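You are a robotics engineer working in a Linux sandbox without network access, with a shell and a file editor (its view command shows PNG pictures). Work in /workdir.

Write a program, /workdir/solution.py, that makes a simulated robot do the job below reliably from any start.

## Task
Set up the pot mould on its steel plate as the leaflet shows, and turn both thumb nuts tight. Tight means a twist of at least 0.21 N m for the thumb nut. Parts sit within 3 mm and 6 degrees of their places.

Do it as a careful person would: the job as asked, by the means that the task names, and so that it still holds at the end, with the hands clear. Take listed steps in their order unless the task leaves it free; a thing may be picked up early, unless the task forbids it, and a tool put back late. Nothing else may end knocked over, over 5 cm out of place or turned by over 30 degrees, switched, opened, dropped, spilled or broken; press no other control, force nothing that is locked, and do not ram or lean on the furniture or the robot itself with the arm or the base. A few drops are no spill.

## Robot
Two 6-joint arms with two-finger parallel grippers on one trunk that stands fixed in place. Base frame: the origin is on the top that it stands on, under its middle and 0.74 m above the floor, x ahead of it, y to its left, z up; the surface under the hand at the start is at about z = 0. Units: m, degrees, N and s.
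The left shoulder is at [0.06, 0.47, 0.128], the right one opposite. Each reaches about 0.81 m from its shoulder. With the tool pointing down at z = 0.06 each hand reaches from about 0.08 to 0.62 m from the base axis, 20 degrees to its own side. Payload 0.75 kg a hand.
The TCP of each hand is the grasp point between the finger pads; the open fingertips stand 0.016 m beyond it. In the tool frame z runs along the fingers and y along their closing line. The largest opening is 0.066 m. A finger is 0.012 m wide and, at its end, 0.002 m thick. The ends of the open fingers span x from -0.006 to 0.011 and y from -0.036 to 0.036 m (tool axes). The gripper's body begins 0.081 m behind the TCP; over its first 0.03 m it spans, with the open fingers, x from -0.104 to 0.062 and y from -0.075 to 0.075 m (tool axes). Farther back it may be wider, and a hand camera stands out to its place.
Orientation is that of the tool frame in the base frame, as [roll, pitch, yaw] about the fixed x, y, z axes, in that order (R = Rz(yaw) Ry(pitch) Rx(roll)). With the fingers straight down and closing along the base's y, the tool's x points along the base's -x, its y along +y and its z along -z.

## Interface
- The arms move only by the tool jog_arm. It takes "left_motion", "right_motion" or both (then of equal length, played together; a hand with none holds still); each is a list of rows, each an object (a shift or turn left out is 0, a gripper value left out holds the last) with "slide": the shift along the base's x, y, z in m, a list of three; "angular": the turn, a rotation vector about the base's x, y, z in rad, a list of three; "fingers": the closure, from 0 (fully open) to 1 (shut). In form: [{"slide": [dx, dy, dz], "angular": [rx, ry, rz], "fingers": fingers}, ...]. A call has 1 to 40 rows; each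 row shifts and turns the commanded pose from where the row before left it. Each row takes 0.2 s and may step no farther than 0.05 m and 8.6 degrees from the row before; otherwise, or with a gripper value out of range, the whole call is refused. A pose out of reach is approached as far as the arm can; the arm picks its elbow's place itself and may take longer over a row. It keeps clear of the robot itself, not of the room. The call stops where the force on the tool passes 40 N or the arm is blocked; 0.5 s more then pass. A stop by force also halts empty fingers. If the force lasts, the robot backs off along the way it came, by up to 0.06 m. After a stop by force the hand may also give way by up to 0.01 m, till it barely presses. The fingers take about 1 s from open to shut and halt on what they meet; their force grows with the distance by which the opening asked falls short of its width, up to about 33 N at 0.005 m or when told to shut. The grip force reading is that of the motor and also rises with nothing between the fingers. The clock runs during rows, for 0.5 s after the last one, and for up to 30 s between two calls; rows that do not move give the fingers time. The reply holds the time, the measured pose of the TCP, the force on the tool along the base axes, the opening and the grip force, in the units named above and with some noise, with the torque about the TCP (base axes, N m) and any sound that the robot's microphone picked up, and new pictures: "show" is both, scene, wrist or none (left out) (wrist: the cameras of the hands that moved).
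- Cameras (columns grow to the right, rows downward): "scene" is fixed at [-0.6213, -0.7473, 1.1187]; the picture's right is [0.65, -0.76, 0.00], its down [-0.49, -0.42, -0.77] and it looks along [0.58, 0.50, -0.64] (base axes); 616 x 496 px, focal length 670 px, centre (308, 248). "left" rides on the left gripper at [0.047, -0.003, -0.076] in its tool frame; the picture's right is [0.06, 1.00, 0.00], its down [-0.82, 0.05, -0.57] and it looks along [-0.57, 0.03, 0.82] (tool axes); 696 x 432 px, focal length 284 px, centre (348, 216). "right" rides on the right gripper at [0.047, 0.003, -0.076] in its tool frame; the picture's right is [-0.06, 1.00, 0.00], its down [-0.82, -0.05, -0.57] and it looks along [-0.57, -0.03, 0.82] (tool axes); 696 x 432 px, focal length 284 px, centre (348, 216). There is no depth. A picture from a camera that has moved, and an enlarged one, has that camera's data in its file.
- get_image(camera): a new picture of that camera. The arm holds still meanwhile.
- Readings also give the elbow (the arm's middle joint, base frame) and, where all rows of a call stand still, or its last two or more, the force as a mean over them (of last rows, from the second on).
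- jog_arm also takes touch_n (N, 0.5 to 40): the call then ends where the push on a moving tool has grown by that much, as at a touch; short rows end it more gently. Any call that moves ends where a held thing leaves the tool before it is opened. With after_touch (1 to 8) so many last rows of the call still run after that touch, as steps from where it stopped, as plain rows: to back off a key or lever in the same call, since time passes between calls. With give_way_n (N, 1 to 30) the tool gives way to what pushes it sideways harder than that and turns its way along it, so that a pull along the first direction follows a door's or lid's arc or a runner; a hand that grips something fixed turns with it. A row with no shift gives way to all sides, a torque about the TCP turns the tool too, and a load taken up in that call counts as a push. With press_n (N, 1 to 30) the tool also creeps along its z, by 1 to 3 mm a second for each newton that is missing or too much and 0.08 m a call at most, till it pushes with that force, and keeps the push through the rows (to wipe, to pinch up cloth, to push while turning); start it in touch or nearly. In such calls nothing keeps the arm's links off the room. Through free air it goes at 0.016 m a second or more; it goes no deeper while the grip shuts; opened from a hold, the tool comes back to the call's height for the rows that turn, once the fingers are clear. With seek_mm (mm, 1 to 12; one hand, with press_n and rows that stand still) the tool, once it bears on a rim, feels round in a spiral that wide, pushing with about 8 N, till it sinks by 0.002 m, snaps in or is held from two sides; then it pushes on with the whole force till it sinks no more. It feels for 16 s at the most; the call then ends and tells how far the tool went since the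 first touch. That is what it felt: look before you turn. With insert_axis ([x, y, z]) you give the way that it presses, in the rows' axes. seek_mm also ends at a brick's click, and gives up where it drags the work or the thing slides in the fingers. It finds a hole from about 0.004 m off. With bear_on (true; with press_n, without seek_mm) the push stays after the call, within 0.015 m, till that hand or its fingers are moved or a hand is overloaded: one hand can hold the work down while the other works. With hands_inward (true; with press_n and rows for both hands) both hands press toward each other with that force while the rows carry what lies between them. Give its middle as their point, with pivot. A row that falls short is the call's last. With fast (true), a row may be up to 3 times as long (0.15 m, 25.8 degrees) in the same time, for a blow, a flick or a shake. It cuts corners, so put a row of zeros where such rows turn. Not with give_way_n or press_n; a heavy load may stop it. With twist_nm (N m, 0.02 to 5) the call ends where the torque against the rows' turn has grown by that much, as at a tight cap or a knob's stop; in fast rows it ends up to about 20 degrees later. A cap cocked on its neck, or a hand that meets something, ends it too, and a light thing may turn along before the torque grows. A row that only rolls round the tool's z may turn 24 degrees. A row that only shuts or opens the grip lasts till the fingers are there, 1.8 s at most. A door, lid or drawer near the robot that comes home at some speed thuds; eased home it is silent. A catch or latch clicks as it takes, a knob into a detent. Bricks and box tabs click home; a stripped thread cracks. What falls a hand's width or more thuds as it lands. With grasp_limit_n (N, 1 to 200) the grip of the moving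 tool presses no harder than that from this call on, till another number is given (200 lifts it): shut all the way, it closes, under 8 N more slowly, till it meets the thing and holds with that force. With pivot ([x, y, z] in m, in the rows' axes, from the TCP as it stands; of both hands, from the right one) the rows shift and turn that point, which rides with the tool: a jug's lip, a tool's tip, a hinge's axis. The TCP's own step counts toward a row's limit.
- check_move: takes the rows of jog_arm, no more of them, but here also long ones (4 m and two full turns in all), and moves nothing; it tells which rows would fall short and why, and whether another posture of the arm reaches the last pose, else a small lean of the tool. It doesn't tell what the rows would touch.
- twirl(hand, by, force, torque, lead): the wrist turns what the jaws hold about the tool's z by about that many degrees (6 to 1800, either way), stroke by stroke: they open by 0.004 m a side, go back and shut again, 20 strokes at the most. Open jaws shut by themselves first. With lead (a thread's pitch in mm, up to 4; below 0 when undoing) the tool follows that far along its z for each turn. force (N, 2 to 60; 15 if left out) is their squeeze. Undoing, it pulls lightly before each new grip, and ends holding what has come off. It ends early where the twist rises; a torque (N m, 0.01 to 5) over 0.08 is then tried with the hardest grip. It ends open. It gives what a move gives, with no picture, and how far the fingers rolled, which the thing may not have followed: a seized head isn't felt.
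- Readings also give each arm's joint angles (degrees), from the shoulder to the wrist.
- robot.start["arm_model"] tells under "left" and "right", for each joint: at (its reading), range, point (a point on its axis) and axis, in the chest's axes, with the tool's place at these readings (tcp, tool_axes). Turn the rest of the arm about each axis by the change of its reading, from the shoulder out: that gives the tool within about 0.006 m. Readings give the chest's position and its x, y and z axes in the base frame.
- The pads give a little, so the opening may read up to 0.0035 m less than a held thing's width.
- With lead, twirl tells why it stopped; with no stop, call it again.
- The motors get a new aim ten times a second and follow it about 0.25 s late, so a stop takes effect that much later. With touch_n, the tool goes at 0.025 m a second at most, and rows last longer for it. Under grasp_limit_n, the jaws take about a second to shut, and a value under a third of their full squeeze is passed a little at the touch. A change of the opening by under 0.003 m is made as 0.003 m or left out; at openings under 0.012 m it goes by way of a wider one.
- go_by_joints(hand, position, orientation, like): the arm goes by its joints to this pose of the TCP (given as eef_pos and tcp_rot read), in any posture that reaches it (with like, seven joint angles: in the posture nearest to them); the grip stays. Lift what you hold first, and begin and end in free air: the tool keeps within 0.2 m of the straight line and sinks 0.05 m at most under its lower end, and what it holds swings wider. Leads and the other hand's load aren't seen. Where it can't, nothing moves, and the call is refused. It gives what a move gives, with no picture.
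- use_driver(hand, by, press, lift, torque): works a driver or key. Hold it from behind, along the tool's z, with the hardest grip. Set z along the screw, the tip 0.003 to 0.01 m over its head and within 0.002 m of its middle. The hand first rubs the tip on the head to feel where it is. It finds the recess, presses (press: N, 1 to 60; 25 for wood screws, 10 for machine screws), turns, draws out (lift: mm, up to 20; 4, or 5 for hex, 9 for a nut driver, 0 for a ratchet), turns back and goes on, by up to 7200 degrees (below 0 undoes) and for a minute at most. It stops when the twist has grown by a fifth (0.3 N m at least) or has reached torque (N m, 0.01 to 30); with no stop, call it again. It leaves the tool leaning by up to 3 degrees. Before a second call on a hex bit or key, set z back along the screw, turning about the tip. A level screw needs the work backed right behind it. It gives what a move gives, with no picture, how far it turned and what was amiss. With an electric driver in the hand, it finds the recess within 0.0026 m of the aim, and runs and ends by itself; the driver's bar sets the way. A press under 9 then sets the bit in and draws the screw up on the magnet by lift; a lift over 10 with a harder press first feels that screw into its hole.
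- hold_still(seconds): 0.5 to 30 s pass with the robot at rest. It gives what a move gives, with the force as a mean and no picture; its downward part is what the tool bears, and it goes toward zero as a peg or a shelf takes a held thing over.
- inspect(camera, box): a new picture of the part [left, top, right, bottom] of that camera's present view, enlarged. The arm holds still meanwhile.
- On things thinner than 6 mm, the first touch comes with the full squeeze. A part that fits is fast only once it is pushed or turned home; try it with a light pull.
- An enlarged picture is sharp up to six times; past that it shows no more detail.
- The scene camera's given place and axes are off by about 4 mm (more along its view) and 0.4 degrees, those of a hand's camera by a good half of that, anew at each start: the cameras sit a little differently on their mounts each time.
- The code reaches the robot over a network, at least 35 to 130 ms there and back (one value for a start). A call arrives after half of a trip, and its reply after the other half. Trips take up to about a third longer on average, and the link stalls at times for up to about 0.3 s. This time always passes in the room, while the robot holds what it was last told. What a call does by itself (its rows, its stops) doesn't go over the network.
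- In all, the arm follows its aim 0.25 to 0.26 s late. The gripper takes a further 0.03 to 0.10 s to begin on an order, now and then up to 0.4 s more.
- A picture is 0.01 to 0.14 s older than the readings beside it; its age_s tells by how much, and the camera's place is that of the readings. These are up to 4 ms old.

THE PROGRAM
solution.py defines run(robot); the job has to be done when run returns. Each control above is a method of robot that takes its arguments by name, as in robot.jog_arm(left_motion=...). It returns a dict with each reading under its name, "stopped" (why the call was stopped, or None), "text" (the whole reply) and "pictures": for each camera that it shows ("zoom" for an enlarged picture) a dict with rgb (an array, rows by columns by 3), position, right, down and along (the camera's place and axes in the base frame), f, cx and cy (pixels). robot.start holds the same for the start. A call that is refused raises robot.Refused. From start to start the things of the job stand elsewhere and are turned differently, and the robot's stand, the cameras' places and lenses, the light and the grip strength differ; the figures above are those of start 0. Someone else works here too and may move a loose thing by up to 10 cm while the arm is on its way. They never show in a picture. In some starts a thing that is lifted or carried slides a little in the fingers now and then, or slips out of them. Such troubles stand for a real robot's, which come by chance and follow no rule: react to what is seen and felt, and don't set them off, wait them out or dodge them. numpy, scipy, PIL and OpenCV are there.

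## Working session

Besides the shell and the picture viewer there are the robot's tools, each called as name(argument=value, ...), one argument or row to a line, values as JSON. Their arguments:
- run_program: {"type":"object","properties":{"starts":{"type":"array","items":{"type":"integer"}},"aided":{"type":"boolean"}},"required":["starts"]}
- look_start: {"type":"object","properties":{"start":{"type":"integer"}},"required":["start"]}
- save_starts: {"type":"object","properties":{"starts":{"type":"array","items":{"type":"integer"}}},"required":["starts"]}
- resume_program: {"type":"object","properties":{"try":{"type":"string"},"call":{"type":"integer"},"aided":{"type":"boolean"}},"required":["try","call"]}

Start 0 reads:
time_s: 0.0
left_eef_pos: [0.3305, 0.1294, 0.2515]
left_tcp_rot: [179.4, -0.4, -179.9]
left_wrist_force: [0.9, -0.5, -0.9]
left_torque: [0.03, 0.01, 0.0]
left_gripper_width: 0.066
left_grasp_force: 0.1
left_joint angles: [51.6, 16.5, 0.0, 63.5, 0.0, 100.8, 51.6]
left_elbow: [0.148, 0.3591, 0.399]
right_eef_pos: [0.3357, -0.1135, 0.2513]
right_tcp_rot: [-179.3, -0.4, -179.9]
right_wrist_force: [-0.1, 0.5, 0.1]
right_torque: [0.0, 0.06, 0.01]
right_gripper_width: 0.066
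right_grasp_force: 0.0
right_joint angles: [52.3, 20.3, 0.0, 57.8, 0.0, 102.8, 52.2]
right_elbow: [0.158, -0.3428, 0.3889]
chest position: [0.0002, -0.0001, 0.1279]
chest axes: [[1.0, 0.0004, 0.0], [-0.0004, 1.0, 0.0], [0.0, 0.0, 1.0]]
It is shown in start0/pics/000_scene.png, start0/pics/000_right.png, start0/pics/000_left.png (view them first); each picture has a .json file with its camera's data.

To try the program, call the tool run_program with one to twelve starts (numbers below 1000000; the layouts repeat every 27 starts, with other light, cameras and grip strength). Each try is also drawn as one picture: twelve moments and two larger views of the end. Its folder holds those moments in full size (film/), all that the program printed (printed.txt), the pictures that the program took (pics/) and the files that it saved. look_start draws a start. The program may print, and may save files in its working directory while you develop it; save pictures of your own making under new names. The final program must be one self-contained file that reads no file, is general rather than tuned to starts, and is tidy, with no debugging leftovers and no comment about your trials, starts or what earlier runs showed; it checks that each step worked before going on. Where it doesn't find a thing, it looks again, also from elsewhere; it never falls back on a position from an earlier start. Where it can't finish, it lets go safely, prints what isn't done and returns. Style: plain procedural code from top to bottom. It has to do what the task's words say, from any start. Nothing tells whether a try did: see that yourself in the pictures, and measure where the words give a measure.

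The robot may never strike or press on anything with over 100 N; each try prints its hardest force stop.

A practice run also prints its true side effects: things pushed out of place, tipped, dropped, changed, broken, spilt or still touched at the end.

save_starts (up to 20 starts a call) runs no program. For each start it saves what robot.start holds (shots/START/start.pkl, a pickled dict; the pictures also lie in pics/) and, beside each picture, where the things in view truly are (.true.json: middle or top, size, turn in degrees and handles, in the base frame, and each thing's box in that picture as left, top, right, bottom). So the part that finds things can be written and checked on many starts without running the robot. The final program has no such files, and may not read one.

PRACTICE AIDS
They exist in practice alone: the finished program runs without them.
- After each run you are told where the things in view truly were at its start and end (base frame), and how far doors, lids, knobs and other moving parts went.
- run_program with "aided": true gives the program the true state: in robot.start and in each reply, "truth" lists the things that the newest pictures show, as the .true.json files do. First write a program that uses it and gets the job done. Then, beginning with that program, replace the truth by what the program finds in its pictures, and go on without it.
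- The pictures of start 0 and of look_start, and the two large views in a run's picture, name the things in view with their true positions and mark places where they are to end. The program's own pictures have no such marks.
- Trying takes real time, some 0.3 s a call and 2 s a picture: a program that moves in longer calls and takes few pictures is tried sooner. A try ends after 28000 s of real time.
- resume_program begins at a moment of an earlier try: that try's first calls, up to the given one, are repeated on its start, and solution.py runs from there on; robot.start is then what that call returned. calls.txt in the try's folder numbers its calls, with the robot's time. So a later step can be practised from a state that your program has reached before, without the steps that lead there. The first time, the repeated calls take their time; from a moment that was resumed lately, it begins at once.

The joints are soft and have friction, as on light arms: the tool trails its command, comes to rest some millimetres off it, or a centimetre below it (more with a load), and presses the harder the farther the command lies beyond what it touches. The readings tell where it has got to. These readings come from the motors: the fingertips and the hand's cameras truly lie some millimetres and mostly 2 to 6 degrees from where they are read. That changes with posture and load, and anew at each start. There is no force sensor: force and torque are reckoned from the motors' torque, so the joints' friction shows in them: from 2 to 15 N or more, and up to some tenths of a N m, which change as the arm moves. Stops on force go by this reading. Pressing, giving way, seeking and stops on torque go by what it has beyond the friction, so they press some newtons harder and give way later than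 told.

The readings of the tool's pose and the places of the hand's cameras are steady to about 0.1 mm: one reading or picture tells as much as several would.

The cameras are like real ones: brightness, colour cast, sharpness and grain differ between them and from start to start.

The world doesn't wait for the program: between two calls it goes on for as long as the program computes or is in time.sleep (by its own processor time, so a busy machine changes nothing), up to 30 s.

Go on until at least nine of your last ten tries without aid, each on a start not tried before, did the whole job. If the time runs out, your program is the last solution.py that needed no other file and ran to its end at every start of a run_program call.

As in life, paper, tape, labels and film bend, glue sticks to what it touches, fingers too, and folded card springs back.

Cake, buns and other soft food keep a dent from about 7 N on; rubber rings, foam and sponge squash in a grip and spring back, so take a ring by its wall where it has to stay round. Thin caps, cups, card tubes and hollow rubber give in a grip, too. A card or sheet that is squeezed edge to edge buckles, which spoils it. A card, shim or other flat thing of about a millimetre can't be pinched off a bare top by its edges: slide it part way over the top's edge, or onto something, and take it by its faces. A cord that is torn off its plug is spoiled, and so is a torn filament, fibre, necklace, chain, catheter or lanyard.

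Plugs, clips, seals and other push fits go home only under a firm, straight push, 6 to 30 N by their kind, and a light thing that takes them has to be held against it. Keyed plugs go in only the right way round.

```bash
cd /workdir; ls -laR . | head -60; cat start0/pics/*.json; nproc; free -g; python3 -c "import cv2, scipy, numpy, PIL; print(cv2.__version__, scipy.__version__, numpy.__version__, PIL.__version__)"; pip list 2>/dev/null
```

```text
.:
total 16
drwxr-xr-x  4 agent agent 4096 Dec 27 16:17 .
drwxr-xr-x 22 root  root  4096 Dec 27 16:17 ..
drwxr-xr-x  2 agent agent 4096 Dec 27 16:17 pics
drwxr-xr-x  3 agent agent 4096 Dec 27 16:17 start0

./pics:
total 8
drwxr-xr-x 2 agent agent 4096 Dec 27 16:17 .
drwxr-xr-x 4 agent agent 4096 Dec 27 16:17 ..

./start0:
total 12
drwxr-xr-x 3 agent agent 4096 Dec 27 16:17 .
drwxr-xr-x 4 agent agent 4096 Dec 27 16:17 ..
drwxr-xr-x 2 agent agent 4096 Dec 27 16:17 pics

./start0/pics:
total 1332
drwxr-xr-x 2 agent agent   4096 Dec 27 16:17 .
drwxr-xr-x 3 agent agent   4096 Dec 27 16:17 ..
-rw-r--r-- 1 agent agent    196 Jan  1  1970 000_left.json
-rw-r--r-- 1 agent agent 453925 Jan  1  1970 000_left.png
-rw-r--r-- 1 agent agent    201 Jan  1  1970 000_right.json
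-rw-r--r-- 1 agent agent 445587 Jan  1  1970 000_right.png
-rw-r--r-- 1 agent agent    200 Jan  1  1970 000_scene.json
-rw-r--r-- 1 agent agent 438415 Jan  1  1970 000_scene.png
{"position": [0.2832, 0.1261, 0.3276], "right": [-0.0599, 0.9981, 0.0101], "down": [0.821, 0.0436, 0.5693], "along": [0.5678, 0.0424, -0.822], "f": 284.3, "cx": 348.0, "cy": 216.0, "age_s": 0.023}{"position": [0.2895, -0.1088, 0.3271], "right": [0.0595, 0.9981, -0.0124], "down": [0.8209, -0.0418, 0.5695], "along": [0.5679, -0.0439, -0.8219], "f": 284.3, "cx": 348.0, "cy": 216.0, "age_s": 0.029}{"position": [-0.6213, -0.7473, 1.1187], "right": [0.6504, -0.7596, 0.0], "down": [-0.4867, -0.4167, -0.7677], "along": [0.5832, 0.4993, -0.6408], "f": 669.9, "cx": 308.0, "cy": 248.0, "age_s": 0.068}2
               total        used        free      shared  buff/cache   available
Mem:               3           0           3           0           0           3
Swap:              0           0           0
4.12.0 1.16.1 2.3.5 12.3.0
```

View /workdir/start0/pics/000_scene.png

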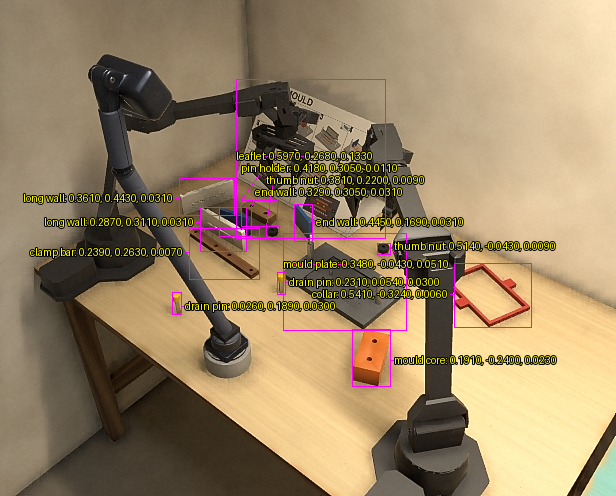

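View /workdir/start0/pics/000_right.png

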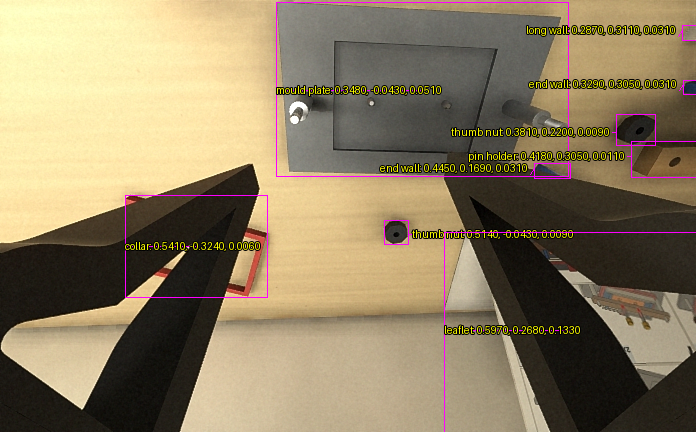

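View /workdir/start0/pics/000_left.png

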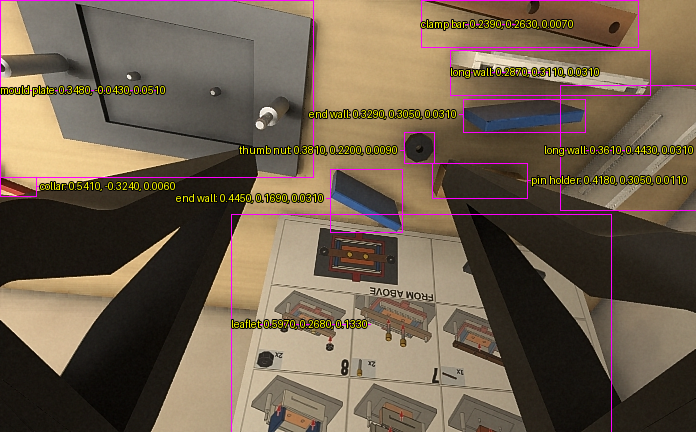

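save_starts(
  starts=[0,1,2,3,4,5,6,7,8,9,10,11,12,13,14,15,16,17,18,19],
)

```text
shots/0: start.pkl, pics/000_scene.true.json, pics/000_right.true.json, pics/000_left.true.json
shots/1: start.pkl, pics/000_scene.true.json, pics/000_right.true.json, pics/000_left.true.json
shots/2: start.pkl, pics/000_scene.true.json, pics/000_right.true.json, pics/000_left.true.json
shots/3: start.pkl, pics/000_scene.true.json, pics/000_right.true.json, pics/000_left.true.json
shots/4: start.pkl, pics/000_scene.true.json, pics/000_right.true.json, pics/000_left.true.json
shots/5: start.pkl, pics/000_scene.true.json, pics/000_right.true.json, pics/000_left.true.json
shots/6: start.pkl, pics/000_scene.true.json, pics/000_right.true.json, pics/000_left.true.json
shots/7: start.pkl, pics/000_scene.true.json, pics/000_right.true.json, pics/000_left.true.json
shots/8: start.pkl, pics/000_scene.true.json, pics/000_right.true.json, pics/000_left.true.json
shots/9: start.pkl, pics/000_scene.true.json, pics/000_right.true.json, pics/000_left.true.json
shots/10: start.pkl, pics/000_scene.true.json, pics/000_right.true.json, pics/000_left.true.json
shots/11: start.pkl, pics/000_scene.true.json, pics/000_right.true.json, pics/000_left.true.json
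shots/12: start.pkl, pics/000_scene.true.json, pics/000_right.true.json, pics/000_left.true.json
shots/13: start.pkl, pics/000_scene.true.json, pics/000_right.true.json, pics/000_left.true.json
shots/14: start.pkl, pics/000_scene.true.json, pics/000_right.true.json, pics/000_left.true.json
shots/15: start.pkl, pics/000_scene.true.json, pics/000_right.true.json, pics/000_left.true.json
shots/16: start.pkl, pics/000_scene.true.json, pics/000_right.true.json, pics/000_left.true.json
shots/17: start.pkl, pics/000_scene.true.json, pics/000_right.true.json, pics/000_left.true.json
shots/18: start.pkl, pics/000_scene.true.json, pics/000_right.true.json, pics/000_left.true.json
shots/19: start.pkl, pics/000_scene.true.json, pics/000_right.true.json, pics/000_left.true.json
```

save_starts(
  starts=[20,21,22,23,24,25,26],
)

```text
shots/20: start.pkl, pics/000_scene.true.json, pics/000_right.true.json, pics/000_left.true.json
shots/21: start.pkl, pics/000_scene.true.json, pics/000_right.true.json, pics/000_left.true.json
shots/22: start.pkl, pics/000_scene.true.json, pics/000_right.true.json, pics/000_left.true.json
shots/23: start.pkl, pics/000_scene.true.json, pics/000_right.true.json, pics/000_left.true.json
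shots/24: start.pkl, pics/000_scene.true.json, pics/000_right.true.json, pics/000_left.true.json
shots/25: start.pkl, pics/000_scene.true.json, pics/000_right.true.json, pics/000_left.true.json
shots/26: start.pkl, pics/000_scene.true.json, pics/000_right.true.json, pics/000_left.true.json
```

```bash
cd /workdir; ls -R shots/0; cat shots/0/pics/000_scene.true.json; echo; python3 -c "
import pickle
d=pickle.load(open('shots/0/start.pkl','rb'))
for k,v in d.items():
    if k=='pictures':
        for c,p in v.items(): print(c,{a:(b if a!='rgb' else b.shape) for a,b in p.items()})
    else: print(k,':',v)
"
```

```text
shots/0:
pics
start.pkl

shots/0/pics:
000_left.json
000_left.png
000_left.true.json
000_right.json
000_right.png
000_right.true.json
000_scene.json
000_scene.png
000_scene.true.json
{"time_s": 0.0, "things": [{"name": "mould plate", "centre": [0.348, -0.043, 0.051], "size": [0.26, 0.16, 0.102], "yaw": -93.0, "tilt": 0, "foot_top_z": [0.0, 0.102], "box": [283, 233, 406, 330]}, {"name": "mould core", "centre": [0.191, -0.24, 0.023], "size": [0.108, 0.056, 0.046], "yaw": -156.0, "tilt": 0, "foot_top_z": [0.0, 0.046], "box": [352, 329, 390, 386]}, {"name": "long wall", "centre": [0.361, 0.443, 0.031], "size": [0.156, 0.016, 0.062], "yaw": -18.0, "tilt": 0, "foot_top_z": [0.0, 0.062], "box": [179, 178, 234, 215]}, {"name": "end wall", "centre": [0.329, 0.305, 0.031], "size": [0.087, 0.01, 0.062], "yaw": -76.0, "tilt": 0, "foot_top_z": [0.0, 0.062], "box": [219, 207, 251, 236]}, {"name": "long wall", "centre": [0.287, 0.311, 0.031], "size": [0.156, 0.016, 0.062], "yaw": -90.0, "tilt": 0, "foot_top_z": [0.0, 0.062], "box": [200, 207, 246, 251]}, {"name": "end wall", "centre": [0.445, 0.169, 0.031], "size": [0.087, 0.01, 0.062], "yaw": -113.0, "tilt": 0, "foot_top_z":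 [0.0, 0.062], "box": [294, 204, 312, 241]}, {"name": "collar", "centre": [0.541, -0.324, 0.006], "size": [0.173, 0.169, 0.012], "yaw": -112.0, "tilt": 0, "foot_top_z": [0.0, 0.012], "box": [454, 263, 531, 327]}, {"name": "clamp bar", "centre": [0.239, 0.263, 0.007], "size": [0.244, 0.026, 0.014], "yaw": 86.0, "tilt": 0, "foot_top_z": [0.0, 0.014], "box": [189, 228, 259, 279]}, {"name": "drain pin", "centre": [0.231, 0.054, 0.03], "size": [0.018, 0.018, 0.06], "yaw": 130.0, "tilt": 0, "foot_top_z": [0.0, 0.06], "box": [277, 272, 285, 294]}, {"name": "drain pin", "centre": [0.026, 0.189, 0.03], "size": [0.018, 0.018, 0.06], "yaw": 117.0, "tilt": 0, "foot_top_z": [0.0, 0.06], "box": [172, 292, 181, 314]}, {"name": "thumb nut", "centre": [0.381, 0.22, 0.009], "size": [0.032, 0.032, 0.018], "yaw": -89.0, "tilt": 0, "foot_top_z": [0.0, 0.018], "box": [266, 226, 279, 237]}, {"name": "thumb nut", "centre": [0.514, -0.043, 0.009], "size": [0.032, 0.032, 0.018], "yaw": -148.0, "tilt": 0, "foot_top_z": [0.0, 0.018], "box": [377, 243, 390, 254]}, {"name": "pin holder", "centre": [0.418, 0.305, 0.011], "size": [0.1, 0.036, 0.022], "yaw": -90.0, "tilt": 0, "foot_top_z": [0.0, 0.022], "box": [241, 200, 277, 226]}, {"name": "leaflet", "centre": [0.597, 0.268, 0.133], "size": [0.42, 0.193, 0.265], "yaw": -91.0, "tilt": 0, "foot_top_z": [0.0, 0.265], "box": [236, 79, 385, 238]}]}
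stopped : None
text : time_s: 0.0
left_eef_pos: [0.3305, 0.1294, 0.2515]
left_tcp_rot: [179.4, -0.4, -179.9]
left_wrist_force: [0.9, -0.5, -0.9]
left_torque: [0.03, 0.01, 0.0]
left_gripper_width: 0.066
left_grasp_force: 0.1
left_joint angles: [51.6, 16.5, 0.0, 63.5, 0.0, 100.8, 51.6]
left_elbow: [0.148, 0.3591, 0.399]
right_eef_pos: [0.3357, -0.1135, 0.2513]
right_tcp_rot: [-179.3, -0.4, -179.9]
right_wrist_force: [-0.1, 0.5, 0.1]
right_torque: [0.0, 0.06, 0.01]
right_gripper_width: 0.066
right_grasp_force: 0.0
right_joint angles: [52.3, 20.3, 0.0, 57.8, 0.0, 102.8, 52.2]
right_elbow: [0.158, -0.3428, 0.3889]
chest position: [0.0002, -0.0001, 0.1279]
chest axes: [[1.0, 0.0004, 0.0], [-0.0004, 1.0, 0.0], [0.0, 0.0, 1.0]]
time_s : 0.0
left_eef_pos : [0.3305, 0.1294, 0.2515]
left_tcp_rot : [179.4, -0.4, -179.9]
left_wrist_force : [0.9, -0.5, -0.9]
left_torque : [0.03, 0.01, 0.0]
left_gripper_width : 0.066
left_grasp_force : 0.1
left_joint angles : [51.6, 16.5, 0.0, 63.5, 0.0, 100.8, 51.6]
left_elbow : [0.148, 0.3591, 0.399]
right_eef_pos : [0.3357, -0.1135, 0.2513]
right_tcp_rot : [-179.3, -0.4, -179.9]
right_wrist_force : [-0.1, 0.5, 0.1]
right_torque : [0.0, 0.06, 0.01]
right_gripper_width : 0.066
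right_grasp_force : 0.0
right_joint angles : [52.3, 20.3, 0.0, 57.8, 0.0, 102.8, 52.2]
right_elbow : [0.158, -0.3428, 0.3889]
chest position : [0.0002, -0.0001, 0.1279]
chest axes : [[1.0, 0.0004, 0.0], [-0.0004, 1.0, 0.0], [0.0, 0.0, 1.0]]
scene {'position': array([-0.6213, -0.7473,  1.1187]), 'right': array([ 0.6504, -0.7596,  0.    ]), 'down': array([-0.4867, -0.4167, -0.7677]), 'along': array([ 0.5832,  0.4993, -0.6408]), 'f': 669.9, 'cx': 308.0, 'cy': 248.0, 'age_s': 0.068, 'rgb': (496, 616, 3)}
right {'position': array([ 0.2895, -0.1088,  0.3271]), 'right': array([ 0.0595,  0.9981, -0.0124]), 'down': array([ 0.8209, -0.0418,  0.5695]), 'along': array([ 0.5679, -0.0439, -0.8219]), 'f': 284.3, 'cx': 348.0, 'cy': 216.0, 'age_s': 0.029, 'rgb': (432, 696, 3)}
left {'position': array([0.2832, 0.1261, 0.3276]), 'right': array([-0.0599,  0.9981,  0.0101]), 'down': array([0.821 , 0.0436, 0.5693]), 'along': array([ 0.5678,  0.0424, -0.822 ]), 'f': 284.3, 'cx': 348.0, 'cy': 216.0, 'age_s': 0.023, 'rgb': (432, 696, 3)}
arm_model : {'left': {'at': [51.57, 16.47, 0.0, 63.45, 0.03, 100.81, 51.55], 'range': [[-175.0, 175.0], [-104.0, 70.0], [0.0, 0.0], [2.0, 178.0], [-175.0, 175.0], [-105.0, 126.0], [-175.0, 175.0]], 'point': [[0.06, 0.47, -0.048], [0.06, 0.47, 0.0], [0.06, 0.47, 0.0], [0.1484, 0.3586, 0.2708], [0.2708, 0.2044, 0.3058], [0.332, 0.1273, 0.3233], [0.3311, 0.1283, 0.2186]], 'axis': [[0.0, 0.0, -1.0], [0.7833, 0.6216, 0.0], [0.0, 0.0, 0.0], [0.7833, 0.6216, 0.0], [-0.612, 0.7712, -0.1749], [0.7834, 0.6215, -0.0006], [0.0084, -0.0097, 0.9999]], 'slides': [False, False, False, False, False, False, False], 'tcp': [0.3304, 0.1292, 0.1236], 'tool_axes': [[-1.0, -0.0005, 0.0076], [-0.0004, 1.0, 0.0097], [-0.0076, 0.0097, -0.9999]]}, 'right': {'at': [52.31, 20.29, 0.0, 57.76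, -0.03, 102.76, 52.21], 'range': [[-175.0, 175.0], [-104.0, 70.0], [0.0, 0.0], [2.0, 178.0], [-175.0, 175.0], [-105.0, 126.0], [-175.0, 175.0]], 'point': [[0.06, -0.47, -0.048], [0.06, -0.47, 0.0], [0.06, -0.47, 0.0], [0.1577, -0.3435, 0.2608], [0.2774, -0.1886, 0.3022], [0.3372, -0.1112, 0.3229], [0.3363, -0.1124, 0.2182]], 'axis': [[0.0, 0.0, 1.0], [-0.7914, 0.6114, 0.0], [0.0, 0.0, 0.0], [-0.7914, 0.6114, 0.0], [0.5981, 0.7742, 0.2071], [-0.7913, 0.6115, -0.0006], [-0.0081, -0.0114, -0.9999]], 'slides': [False, False, False, False, False, False, False], 'tcp': [0.3356, -0.1135, 0.1232], 'tool_axes': [[-1.0, -0.0009, 0.0073], [-0.0009, 0.9999, -0.0114], [-0.0073, -0.0114, -0.9999]]}}
```

```bash
cd /workdir; mkdir -p v; python3 -c "
from PIL import Image
for n,ss in enumerate([range(0,6),range(6,12),range(12,18),range(18,24)]):
    W=Image.new('RGB',(616*3,496*2))
    for i,s in enumerate(ss):
        W.paste(Image.open(f'shots/{s}/pics/000_scene.png'),(616*(i%3),496*(i//3)))
    W.save(f'v/scenes{n}.png')
"
```

```text
(no output)
```

View /workdir/v/scenes0.png

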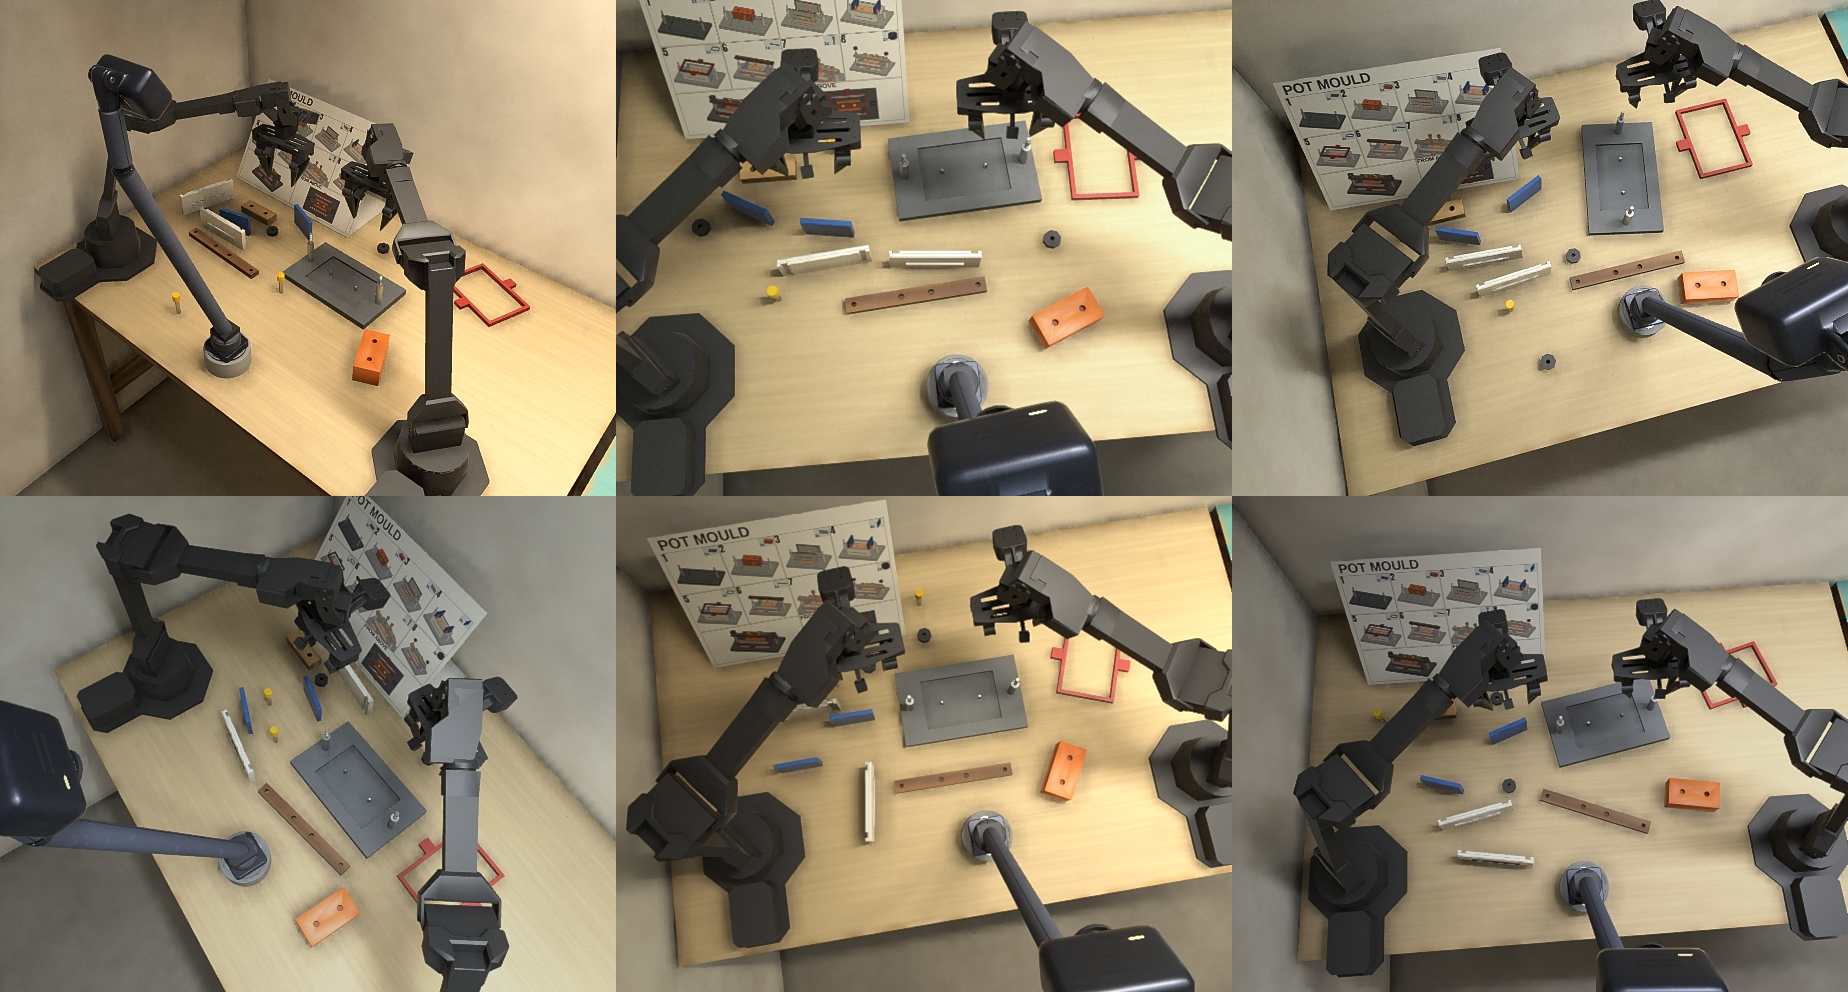

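View /workdir/v/scenes1.png

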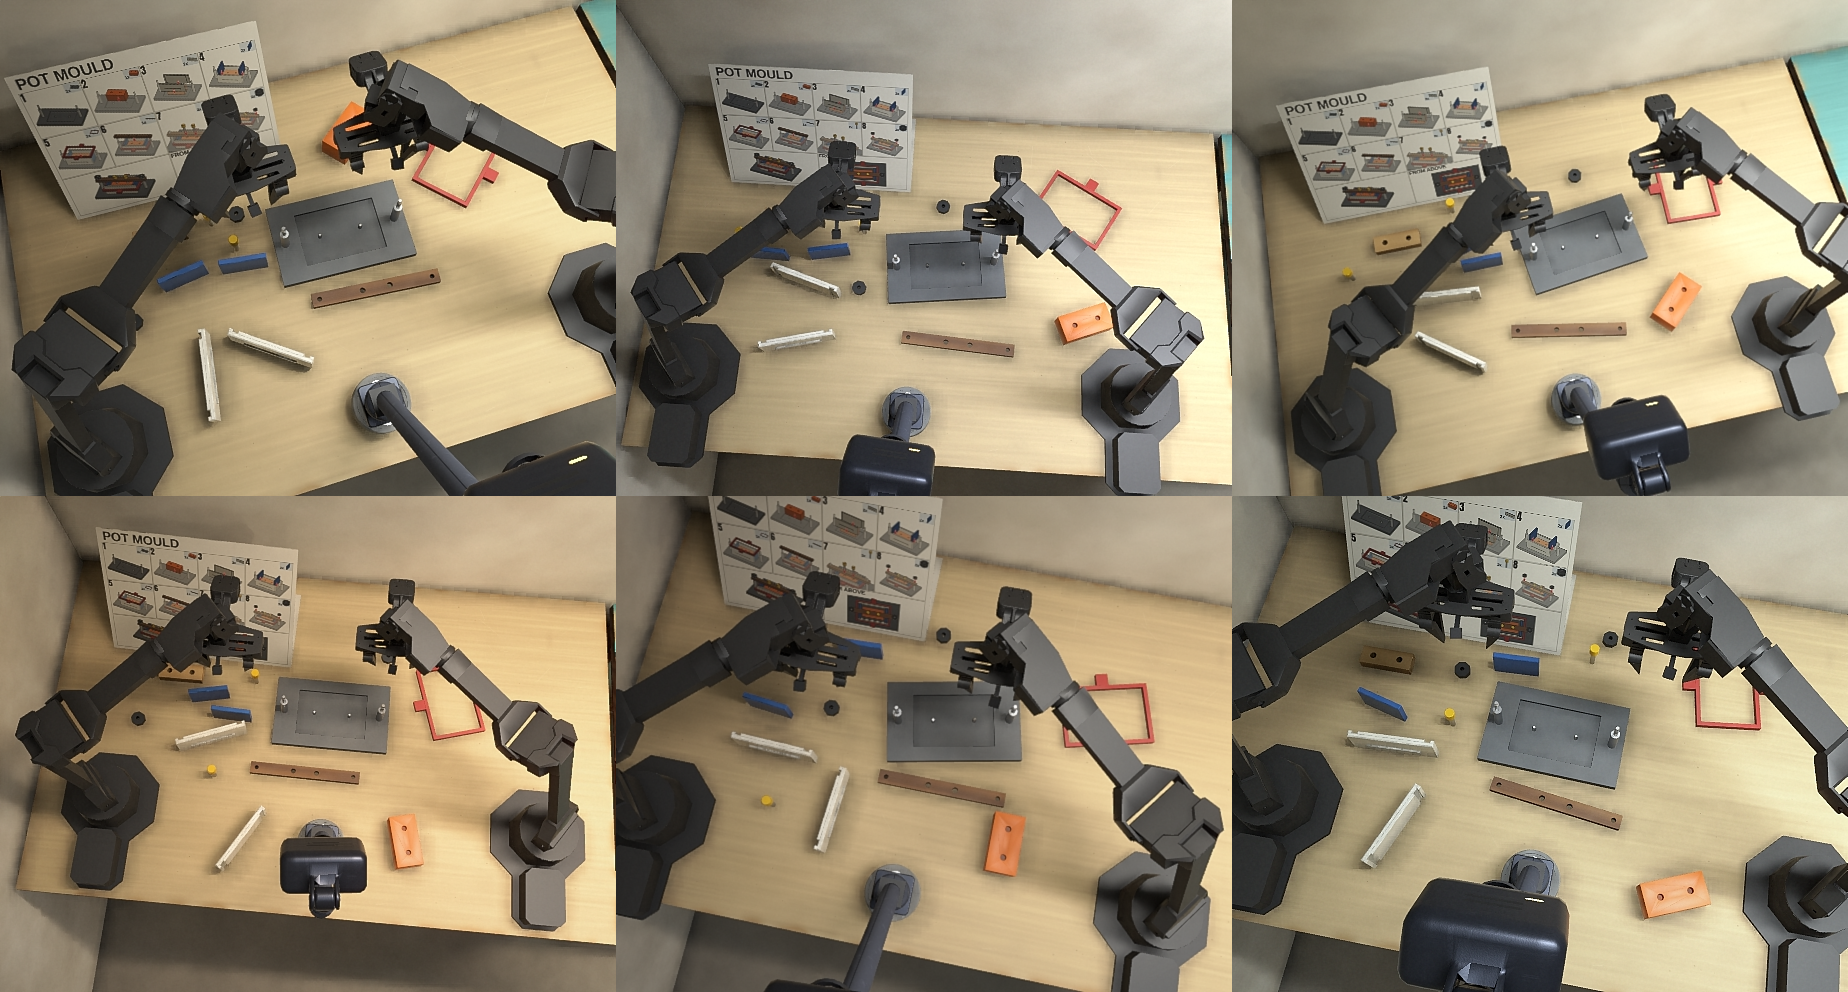

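```bash
cd /workdir; python3 -c "
import json,pickle
for s in range(27):
    T={}
    for c in ['scene','left','right']:
        for t in json.load(open(f'shots/{s}/pics/000_{c}.true.json'))['things']:
            T[(t['name'],tuple(t['centre']))]=t
    d=pickle.load(open(f'shots/{s}/start.pkl','rb'))
    print(s, len(T), 'cam',d['pictures']['scene']['position'], round(d['pictures']['scene']['f']), d['pictures']['left']['f'], d['arm_model']['left']['point'][0], d['chest position'])
    print('   ', '; '.join(f\"{k[0].split()[-1] if 'wall' not in k[0] else k[0][0]+'w'} {t['centre'][0]:.2f},{t['centre'][1]:.2f},{t['yaw']:.0f}\" for k,t in sorted(T.items())))
    if s<3: print({k[0]:t['size'] for k,t in T.items()})
"
```

```text
0 14 cam [-0.6213 -0.7473  1.1187] 670 284.3 [0.06, 0.47, -0.048] [0.0002, -0.0001, 0.1279]
    bar 0.24,0.26,86; collar 0.54,-0.32,-112; pin 0.03,0.19,117; pin 0.23,0.05,130; ew 0.33,0.30,-76; ew 0.45,0.17,-113; leaflet 0.60,0.27,-91; lw 0.29,0.31,-90; lw 0.36,0.44,-18; core 0.19,-0.24,-156; plate 0.35,-0.04,-93; holder 0.42,0.30,-90; nut 0.38,0.22,-89; nut 0.51,-0.04,-148
{'mould plate': [0.26, 0.16, 0.102], 'mould core': [0.108, 0.056, 0.046], 'long wall': [0.156, 0.016, 0.062], 'end wall': [0.087, 0.01, 0.062], 'collar': [0.173, 0.169, 0.012], 'clamp bar': [0.244, 0.026, 0.014], 'drain pin': [0.018, 0.018, 0.06], 'thumb nut': [0.032, 0.032, 0.018], 'pin holder': [0.1, 0.036, 0.022], 'leaflet': [0.42, 0.193, 0.265]}
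1 14 cam [-0.1102  0.0561  1.1375] 668 284.3 [0.06, 0.47, -0.048] [0.0001, 0.0002, 0.128]
    bar 0.16,0.05,95; collar 0.40,-0.30,-3; pin 0.18,0.29,164; pin 0.45,0.18,77; ew 0.29,0.20,-99; ew 0.34,0.34,-120; leaflet 0.59,0.25,-90; lw 0.22,0.02,-95; lw 0.23,0.21,95; core 0.10,-0.20,113; plate 0.39,-0.05,94; holder 0.42,0.30,-90; nut 0.24,-0.19,52; nut 0.32,0.43,34
{'mould plate': [0.26, 0.16, 0.102], 'mould core': [0.108, 0.056, 0.046], 'long wall': [0.156, 0.016, 0.062], 'end wall': [0.087, 0.01, 0.062], 'collar': [0.173, 0.169, 0.012], 'clamp bar': [0.244, 0.026, 0.014], 'drain pin': [0.018, 0.018, 0.06], 'thumb nut': [0.032, 0.032, 0.018], 'pin holder': [0.1, 0.036, 0.022], 'leaflet': [0.42, 0.193, 0.265]}
2 14 cam [-0.1521  0.2452  1.1602] 560 284.3 [0.06, 0.47, -0.048] [0.0001, 0.0001, 0.1279]
    bar 0.09,0.00,-91; collar 0.34,-0.28,0; pin 0.08,0.26,-101; pin 0.28,0.45,83; ew 0.25,0.33,-113; ew 0.31,0.17,-65; leaflet 0.47,0.37,-94; lw 0.13,0.24,-86; lw 0.19,0.28,-94; core 0.02,-0.14,-101; plate 0.30,-0.05,-12; holder 0.32,0.35,-90; nut -0.05,0.21,172; nut 0.15,0.10,-162
{'mould plate': [0.26, 0.16, 0.102], 'mould core': [0.108, 0.056, 0.046], 'long wall': [0.156, 0.016, 0.062], 'end wall': [0.087, 0.01, 0.062], 'collar': [0.173, 0.169, 0.012], 'clamp bar': [0.244, 0.026, 0.014], 'drain pin': [0.018, 0.018, 0.06], 'thumb nut': [0.032, 0.032, 0.018], 'leaflet': [0.42, 0.193, 0.265], 'pin holder': [0.1, 0.036, 0.022]}
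3 14 cam [-0.015  -0.2543  1.0665] 528 284.3 [0.06, 0.47, -0.048] [0.0, -0.0001, 0.128]
    bar 0.13,-0.01,-79; collar 0.32,-0.25,-179; pin 0.19,0.19,173; pin 0.23,0.28,-133; ew 0.17,0.28,-111; ew 0.31,0.22,-102; leaflet 0.55,0.30,-89; lw 0.11,0.21,-99; lw 0.41,0.21,85; core 0.07,-0.18,0; plate 0.28,0.01,-86; holder 0.37,0.35,-90; nut 0.36,0.26,75; nut 0.44,-0.03,12
4 14 cam [0.0079 0.1228 1.1235] 539 284.3 [0.06, 0.47, -0.048] [-0.0002, -0.0001, 0.128]
    bar 0.13,0.04,90; collar 0.33,-0.29,-20; pin 0.37,0.25,51; pin 0.52,0.05,-83; ew 0.20,0.35,-89; ew 0.28,0.23,-90; leaflet 0.55,0.30,-89; lw 0.10,0.22,-8; lw 0.32,0.33,90; core 0.10,-0.18,-29; plate 0.29,0.00,-90; holder 0.37,0.35,-90; nut 0.40,0.18,-176; nut 0.44,0.05,76
5 14 cam [-0.0539  0.0915  1.1718] 540 284.3 [0.06, 0.47, -0.048] [-0.0001, 0.0001, 0.128]
    bar 0.16,-0.04,-112; collar 0.46,-0.40,106; pin 0.39,0.36,97; pin 0.40,0.42,-44; ew 0.23,0.28,-107; ew 0.35,0.14,-69; leaflet 0.59,0.25,-90; lw 0.07,0.18,-100; lw 0.16,0.21,-78; core 0.17,-0.25,80; plate 0.37,-0.09,-79; holder 0.42,0.30,-90; nut 0.23,0.14,-102; nut 0.44,0.16,-103
6 14 cam [-0.032   0.1382  1.08  ] 587 284.3 [0.06, 0.47, -0.048] [-0.0, -0.0, 0.1279]
    bar 0.20,-0.06,-95; collar 0.41,-0.30,133; pin 0.35,0.17,81; pin 0.42,0.21,148; ew 0.31,0.17,-97; ew 0.32,0.28,-81; leaflet 0.59,0.24,-91; lw 0.13,0.27,-6; lw 0.14,0.16,-125; core 0.52,-0.11,130; plate 0.33,-0.03,-92; holder 0.42,0.30,-90; nut 0.27,0.39,5; nut 0.42,0.15,64
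7 14 cam [-0.1062 -0.0434  1.473 ] 681 284.3 [0.06, 0.47, -0.048] [-0.0001, 0.0, 0.1281]
    bar 0.15,-0.10,86; collar 0.48,-0.36,-121; pin 0.36,0.40,125; pin 0.40,0.12,-21; ew 0.32,0.33,-92; ew 0.34,0.20,-79; leaflet 0.60,0.24,-90; lw 0.13,0.24,-76; lw 0.27,0.24,73; core 0.21,-0.37,111; plate 0.33,-0.06,-83; holder 0.42,0.30,-90; nut 0.26,0.12,-79; nut 0.47,-0.05,98
8 14 cam [-0.135   0.1123  1.4435] 681 284.3 [0.06, 0.47, -0.048] [0.0001, -0.0, 0.1279]
    bar 0.15,-0.02,-101; collar 0.42,-0.36,-3; pin 0.36,0.41,-37; pin 0.47,0.17,168; ew 0.33,0.13,-90; ew 0.37,0.17,-73; leaflet 0.59,0.25,-90; lw 0.15,0.23,53; lw 0.27,0.23,84; core 0.15,-0.26,-47; plate 0.33,-0.09,-83; holder 0.42,0.30,-90; nut 0.43,0.11,158; nut 0.49,-0.11,98
9 14 cam [-0.2072  0.0189  1.4837] 681 284.3 [0.06, 0.47, -0.048] [-0.0, 0.0, 0.1279]
    bar 0.16,0.05,89; collar 0.36,-0.27,16; pin 0.14,0.25,-136; pin 0.36,0.18,-49; ew 0.27,0.22,-92; ew 0.32,0.28,-78; leaflet 0.51,0.31,-92; lw -0.01,0.17,149; lw 0.21,0.26,-69; core 0.02,-0.18,13; plate 0.30,0.00,-90; holder 0.37,0.35,-90; nut 0.25,0.44,42; nut 0.45,-0.12,-42
10 14 cam [-0.0064 -0.0605  1.2095] 633 284.3 [0.06, 0.47, -0.048] [-0.0, -0.0001, 0.1279]
    bar 0.21,-0.05,-90; collar 0.41,-0.34,104; pin 0.12,0.26,125; pin 0.35,0.44,163; ew 0.30,0.31,-96; ew 0.45,0.16,-88; leaflet 0.59,0.25,-90; lw 0.12,0.14,-4; lw 0.22,0.28,-92; core 0.12,-0.18,-1; plate 0.34,-0.05,-78; holder 0.42,0.30,-90; nut 0.32,0.19,69; nut 0.52,0.01,82
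11 14 cam [-0.125  -0.0365  1.0918] 615 284.3 [0.06, 0.47, -0.048] [0.0002, 0.0001, 0.1281]
    bar 0.15,-0.02,-97; collar 0.44,-0.30,-173; pin 0.26,0.20,138; pin 0.44,-0.04,81; ew 0.27,0.33,-105; ew 0.40,0.10,-87; leaflet 0.54,0.23,-90; lw 0.05,0.25,159; lw 0.19,0.29,-87; core 0.02,-0.24,112; plate 0.28,0.01,-92; holder 0.37,0.35,-90; nut 0.37,0.21,-10; nut 0.49,-0.07,-25
12 14 cam [-0.5705 -0.7744  0.9737] 681 284.3 [0.06, 0.47, -0.048] [-0.0001, -0.0, 0.1279]
    bar 0.10,-0.02,-87; collar 0.42,-0.32,18; pin -0.04,0.24,15; pin 0.25,0.06,-134; ew 0.24,0.32,-97; ew 0.33,0.06,-102; leaflet 0.48,0.31,-91; lw 0.06,0.35,-172; lw 0.20,0.23,90; core 0.03,-0.23,-18; plate 0.40,-0.08,1; holder 0.32,0.30,-90; nut 0.14,0.15,-85; nut 0.19,-0.19,-118
13 14 cam [-0.4036 -0.9637  0.8246] 681 284.3 [0.06, 0.47, -0.048] [-0.0002, 0.0, 0.1279]
    bar 0.18,-0.05,-99; collar 0.32,-0.33,111; pin 0.27,0.39,-106; pin 0.41,0.18,-48; ew 0.27,0.15,-85; ew 0.30,0.30,-106; leaflet 0.55,0.31,-90; lw 0.12,0.24,-45; lw 0.21,0.23,-91; core 0.01,-0.24,-85; plate 0.33,-0.05,-92; holder 0.37,0.30,-90; nut 0.38,0.12,98; nut 0.49,-0.07,-110
14 14 cam [-0.2    -0.6763  0.7437] 496 284.3 [0.06, 0.47, -0.048] [0.0001, 0.0001, 0.1279]
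    bar 0.28,-0.00,-87; collar 0.58,-0.30,98; pin 0.13,0.24,48; pin 0.23,0.38,-178; ew 0.32,0.24,-124; ew 0.40,0.16,-124; leaflet 0.64,0.34,-91; lw 0.08,0.10,12; lw 0.23,0.33,-4; core 0.14,-0.09,131; plate 0.41,-0.04,-85; holder 0.47,0.35,-90; nut 0.21,0.43,-130; nut 0.40,0.39,77
15 14 cam [-0.0173 -0.1548  1.1582] 524 284.3 [0.06, 0.47, -0.048] [-0.0, -0.0002, 0.128]
    bar 0.21,-0.10,-89; collar 0.45,-0.36,-16; pin 0.26,0.37,150; pin 0.28,0.25,-69; ew 0.33,0.28,-114; ew 0.36,0.16,-107; leaflet 0.60,0.21,-91; lw 0.12,0.19,-109; lw 0.22,0.22,-90; core 0.10,-0.15,-122; plate 0.35,-0.06,-75; holder 0.42,0.30,-90; nut 0.28,0.17,-140; nut 0.33,0.42,113
16 14 cam [-0.2823  0.0431  1.1602] 667 284.3 [0.06, 0.47, -0.048] [-0.0001, 0.0, 0.1279]
    bar -0.13,-0.27,113; collar 0.30,-0.34,48; pin 0.00,0.31,101; pin 0.17,0.35,135; ew 0.08,0.26,-87; ew 0.23,0.15,-92; leaflet 0.36,0.31,-94; lw -0.11,0.24,110; lw 0.05,0.19,94; core 0.05,-0.28,-90; plate 0.18,-0.07,-93; holder 0.22,0.30,-90; nut 0.32,0.05,136; nut 0.33,-0.05,51
17 14 cam [-0.1503 -0.6902  0.825 ] 638 284.3 [0.06, 0.47, -0.048] [-0.0001, -0.0002, 0.128]
    bar 0.04,-0.20,-83; collar 0.45,-0.29,54; pin 0.36,0.13,-160; pin 0.37,0.23,21; ew 0.16,0.25,-105; ew 0.30,0.26,-113; leaflet 0.54,0.28,-92; lw 0.05,0.29,164; lw 0.24,0.27,-87; core 0.23,-0.24,-116; plate 0.24,-0.01,86; holder 0.37,0.35,-90; nut 0.19,0.41,164; nut 0.48,0.01,-152
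18 14 cam [-0.1465  0.0214  1.4286] 681 284.3 [0.06, 0.47, -0.048] [0.0, -0.0001, 0.128]
    bar 0.16,0.05,-95; collar 0.46,-0.33,-18; pin 0.34,0.19,152; pin 0.46,0.10,52; ew 0.34,0.30,-94; ew 0.40,0.15,-65; leaflet 0.60,0.25,-89; lw 0.23,0.03,87; lw 0.25,0.25,81; core 0.18,-0.23,-17; plate 0.34,-0.05,-90; holder 0.42,0.30,-90; nut 0.30,0.38,-90; nut 0.52,-0.08,75
19 14 cam [-0.0626 -0.0439  1.1711] 498 284.3 [0.06, 0.47, -0.048] [0.0001, 0.0001, 0.1281]
    bar 0.25,-0.00,-93; collar 0.43,-0.37,101; pin 0.23,0.43,-86; pin 0.38,0.34,-5; ew 0.36,0.26,-60; ew 0.42,0.27,-89; leaflet 0.62,0.37,-94; lw 0.13,0.17,-6; lw 0.27,0.30,72; core 0.19,-0.27,-62; plate 0.39,-0.01,-98; holder 0.47,0.35,-90; nut 0.38,0.38,145; nut 0.56,-0.07,70
20 14 cam [-8.400e-02  3.000e-04  6.607e-01] 234 284.3 [0.06, 0.47, -0.048] [0.0001, 0.0, 0.128]
    bar 0.21,0.00,-85; collar 0.38,-0.37,-34; pin 0.22,0.35,-147; pin 0.42,0.21,137; ew 0.37,0.21,-92; ew 0.42,0.07,-122; leaflet 0.59,0.25,-92; lw 0.12,0.14,-78; lw 0.22,0.22,-90; core 0.09,-0.18,87; plate 0.48,-0.10,3; holder 0.42,0.30,-90; nut 0.29,0.16,8; nut 0.31,0.03,-113
21 14 cam [-0.0095 -0.1909  1.1504] 587 284.3 [0.06, 0.47, -0.048] [-0.0001, -0.0, 0.128]
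    bar 0.17,0.02,-82; collar 0.48,-0.34,8; pin 0.26,0.15,-72; pin 0.41,0.13,134; ew 0.28,0.29,-87; ew 0.32,0.15,-97; leaflet 0.60,0.24,-90; lw 0.17,0.27,-18; lw 0.35,0.44,-101; core 0.17,-0.21,125; plate 0.34,-0.05,-90; holder 0.42,0.30,-90; nut 0.45,0.20,93; nut 0.47,-0.16,-64
22 14 cam [-0.627  -1.3693  0.6425] 681 284.3 [0.06, 0.47, -0.048] [0.0001, 0.0001, 0.1279]
    bar 0.12,0.00,-71; collar 0.41,-0.27,-96; pin 0.07,0.23,98; pin 0.41,0.34,154; ew 0.20,0.19,-97; ew 0.24,0.30,-103; leaflet 0.54,0.30,-90; lw 0.08,0.30,-19; lw 0.31,0.30,91; core 0.06,-0.20,59; plate 0.28,-0.02,-87; holder 0.37,0.35,-90; nut 0.35,0.16,-24; nut 0.46,-0.09,49
23 14 cam [-0.549  -1.0243  0.6852] 681 284.3 [0.06, 0.47, -0.048] [0.0, 0.0001, 0.128]
    bar 0.14,0.09,98; collar 0.32,-0.36,-120; pin 0.06,0.26,-97; pin 0.42,0.35,-71; ew 0.29,0.37,-99; ew 0.41,0.22,-96; leaflet 0.54,0.30,-90; lw 0.23,0.30,99; lw 0.27,0.48,-155; core 0.03,-0.14,-72; plate 0.31,-0.01,-112; holder 0.37,0.35,-90; nut 0.31,0.19,-174; nut 0.32,0.27,-62
24 14 cam [3.6200e-02 5.0000e-04 1.1846e+00] 666 284.3 [0.06, 0.47, -0.048] [0.0, 0.0001, 0.1281]
    bar 0.26,0.03,82; collar 0.53,-0.30,-125; pin 0.34,0.25,-107; pin 0.51,0.06,-7; ew 0.41,0.26,-95; ew 0.47,0.21,-99; leaflet 0.65,0.27,-90; lw 0.11,0.33,-156; lw 0.25,0.28,-74; core 0.22,-0.23,-133; plate 0.39,-0.02,-90; holder 0.47,0.35,-90; nut 0.42,0.47,-156; nut 0.51,-0.07,-130
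25 14 cam [-0.1998 -0.5731  0.881 ] 592 284.3 [0.06, 0.47, -0.048] [-0.0, -0.0, 0.128]
    bar 0.15,-0.03,85; collar 0.36,-0.32,89; pin 0.19,0.26,-92; pin 0.32,0.43,152; ew 0.26,0.21,-102; ew 0.31,0.25,-84; leaflet 0.54,0.30,-90; lw 0.01,0.22,33; lw 0.40,0.20,94; core 0.17,-0.26,-120; plate 0.29,0.00,-90; holder 0.37,0.35,-90; nut 0.16,0.18,-166; nut 0.43,0.01,48
26 14 cam [-0.063   0.2882  1.1486] 480 284.3 [0.06, 0.47, -0.048] [0.0, 0.0001, 0.128]
    bar 0.17,0.00,-85; collar 0.45,-0.33,100; pin 0.16,0.31,51; pin 0.48,-0.03,-76; ew 0.37,0.18,-113; ew 0.45,0.18,-107; leaflet 0.58,0.31,-90; lw 0.08,0.18,89; lw 0.26,0.17,-101; core 0.17,-0.30,39; plate 0.32,-0.06,-90; holder 0.42,0.30,-90; nut 0.27,0.31,-3; nut 0.52,-0.01,-83
```

```bash
cd /workdir; cat > solution.py <<'EOF'
import numpy as np
def run(robot):
    r = robot.jog_arm(left_motion=[{"slide":[-0.04,0,0.0]}]*4, right_motion=[{"slide":[-0.04,0,0.0]}]*4, show="both")
    print(r["text"])
    x0,y0,x1,y1 = 90,60,300,195
    r=robot.inspect(camera="scene", box=[x0,y0,x1,y1])
    print(r["text"], {k:(v if k!='rgb' else v.shape) for k,v in r["pictures"]["zoom"].items()})
    for j in range(3):
        for i in range(3):
            robot.inspect(camera="scene", box=[x0+i*65,y0+j*40+10,x0+i*65+80,y0+j*40+10+55])
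EOF
```

```text
(no output)
```

run_program(
  starts=[7],
  aided=true,
)

```text
start 7: the program ran to its end; ended at 3 s after 11 calls; force stops 0; side effects: none; picture: runs/003_start7/film.png
truly, at the start (base frame, m): mould plate middle [0.326, -0.064, 0.051], turned -83.0 degrees; mould core middle [0.21, -0.37, 0.023], turned 111.0 degrees; long wall middle [0.133, 0.242, 0.031], turned -76.0 degrees; end wall middle [0.324, 0.332, 0.031], turned -92.0 degrees; long wall middle [0.269, 0.238, 0.031], turned 73.0 degrees; end wall middle [0.337, 0.195, 0.031], turned -79.0 degrees; collar middle [0.48, -0.358, 0.006], turned -121.0 degrees; clamp bar middle [0.151, -0.1, 0.007], turned 86.0 degrees; drain pin middle [0.365, 0.395, 0.03], turned 125.0 degrees; drain pin middle [0.396, 0.124, 0.03], turned -21.0 degrees; thumb nut middle [0.466, -0.052, 0.009], turned 98.0 degrees; thumb nut middle [0.262, 0.124, 0.009], turned -79.0 degrees; pin holder middle [0.418, 0.305, 0.011], turned -90.0 degrees; leaflet middle [0.597, 0.236, 0.133], turned -90.0 degrees
truly, at the end (base frame, m): mould plate middle [0.326, -0.064, 0.051], turned -83.0 degrees; mould core middle [0.21, -0.37, 0.023], turned 111.0 degrees; long wall middle [0.133, 0.242, 0.031], turned -76.0 degrees; end wall middle [0.324, 0.332, 0.031], turned -92.0 degrees; long wall middle [0.269, 0.238, 0.031], turned 73.0 degrees; end wall middle [0.337, 0.195, 0.031], turned -79.0 degrees; collar middle [0.48, -0.358, 0.006], turned -121.0 degrees; clamp bar middle [0.151, -0.1, 0.007], turned 86.0 degrees; drain pin middle [0.365, 0.395, 0.03], turned 125.0 degrees; drain pin middle [0.396, 0.124, 0.03], turned -21.0 degrees; thumb nut middle [0.466, -0.052, 0.009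], turned 98.0 degrees; thumb nut middle [0.262, 0.124, 0.009], turned -79.0 degrees; pin holder middle [0.418, 0.305, 0.011], turned -90.0 degrees
time_s: 1.4
left_eef_pos: [0.1659, 0.1376, 0.2507]
left_tcp_rot: [178.4, -0.4, 179.9]
left_wrist_force: [4.0, -15.4, 7.9]
left_torque: [0.35, 0.23, -0.04]
left_gripper_width: 0.066
left_grasp_force: 0.1
left_joint angles: [72.4, -0.8, 0.0, 86.8, -0.1, 95.7, 72.2]
left_elbow: [0.077, 0.4169, 0.4288]
right_eef_pos: [0.1603, -0.1597, 0.2528]
right_tcp_rot: [-178.8, -0.4, -179.9]
right_wrist_force: [4.8, 14.0, 7.7]
right_torque: [-0.37, 0.08, 0.03]
right_gripper_width: 0.066
right_grasp_force: 0.1
right_joint angles: [72.1, -5.4, 0.0, 91.5, 0.0, 95.1, 71.9]
right_elbow: [0.07, -0.4409, 0.432]
left joints allow a turn about the tool's z of: [240.0, -100.0]
right joints allow a turn about the tool's z of: [100.0, -240.0]
chest position: [-0.0001, 0.0, 0.1281]
chest axes: [[1.0, 0.0, 0.0], [0.0, 1.0, 0.0], [0.0, 0.0, 1.0]]
2.93 times; it has an f, cx and cy of its own {'position': array([-0.1062, -0.0434,  1.473 ]), 'right': array([ 0.0642, -0.9979,  0.    ]), 'down': array([-0.9503, -0.0612, -0.3053]), 'along': array([ 0.3047,  0.0196, -0.9522]), 'f': 1998.7, 'cx': 639.5, 'cy': 601.5, 'age_s': 0.096, 'rgb': (496, 616, 3)}
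```

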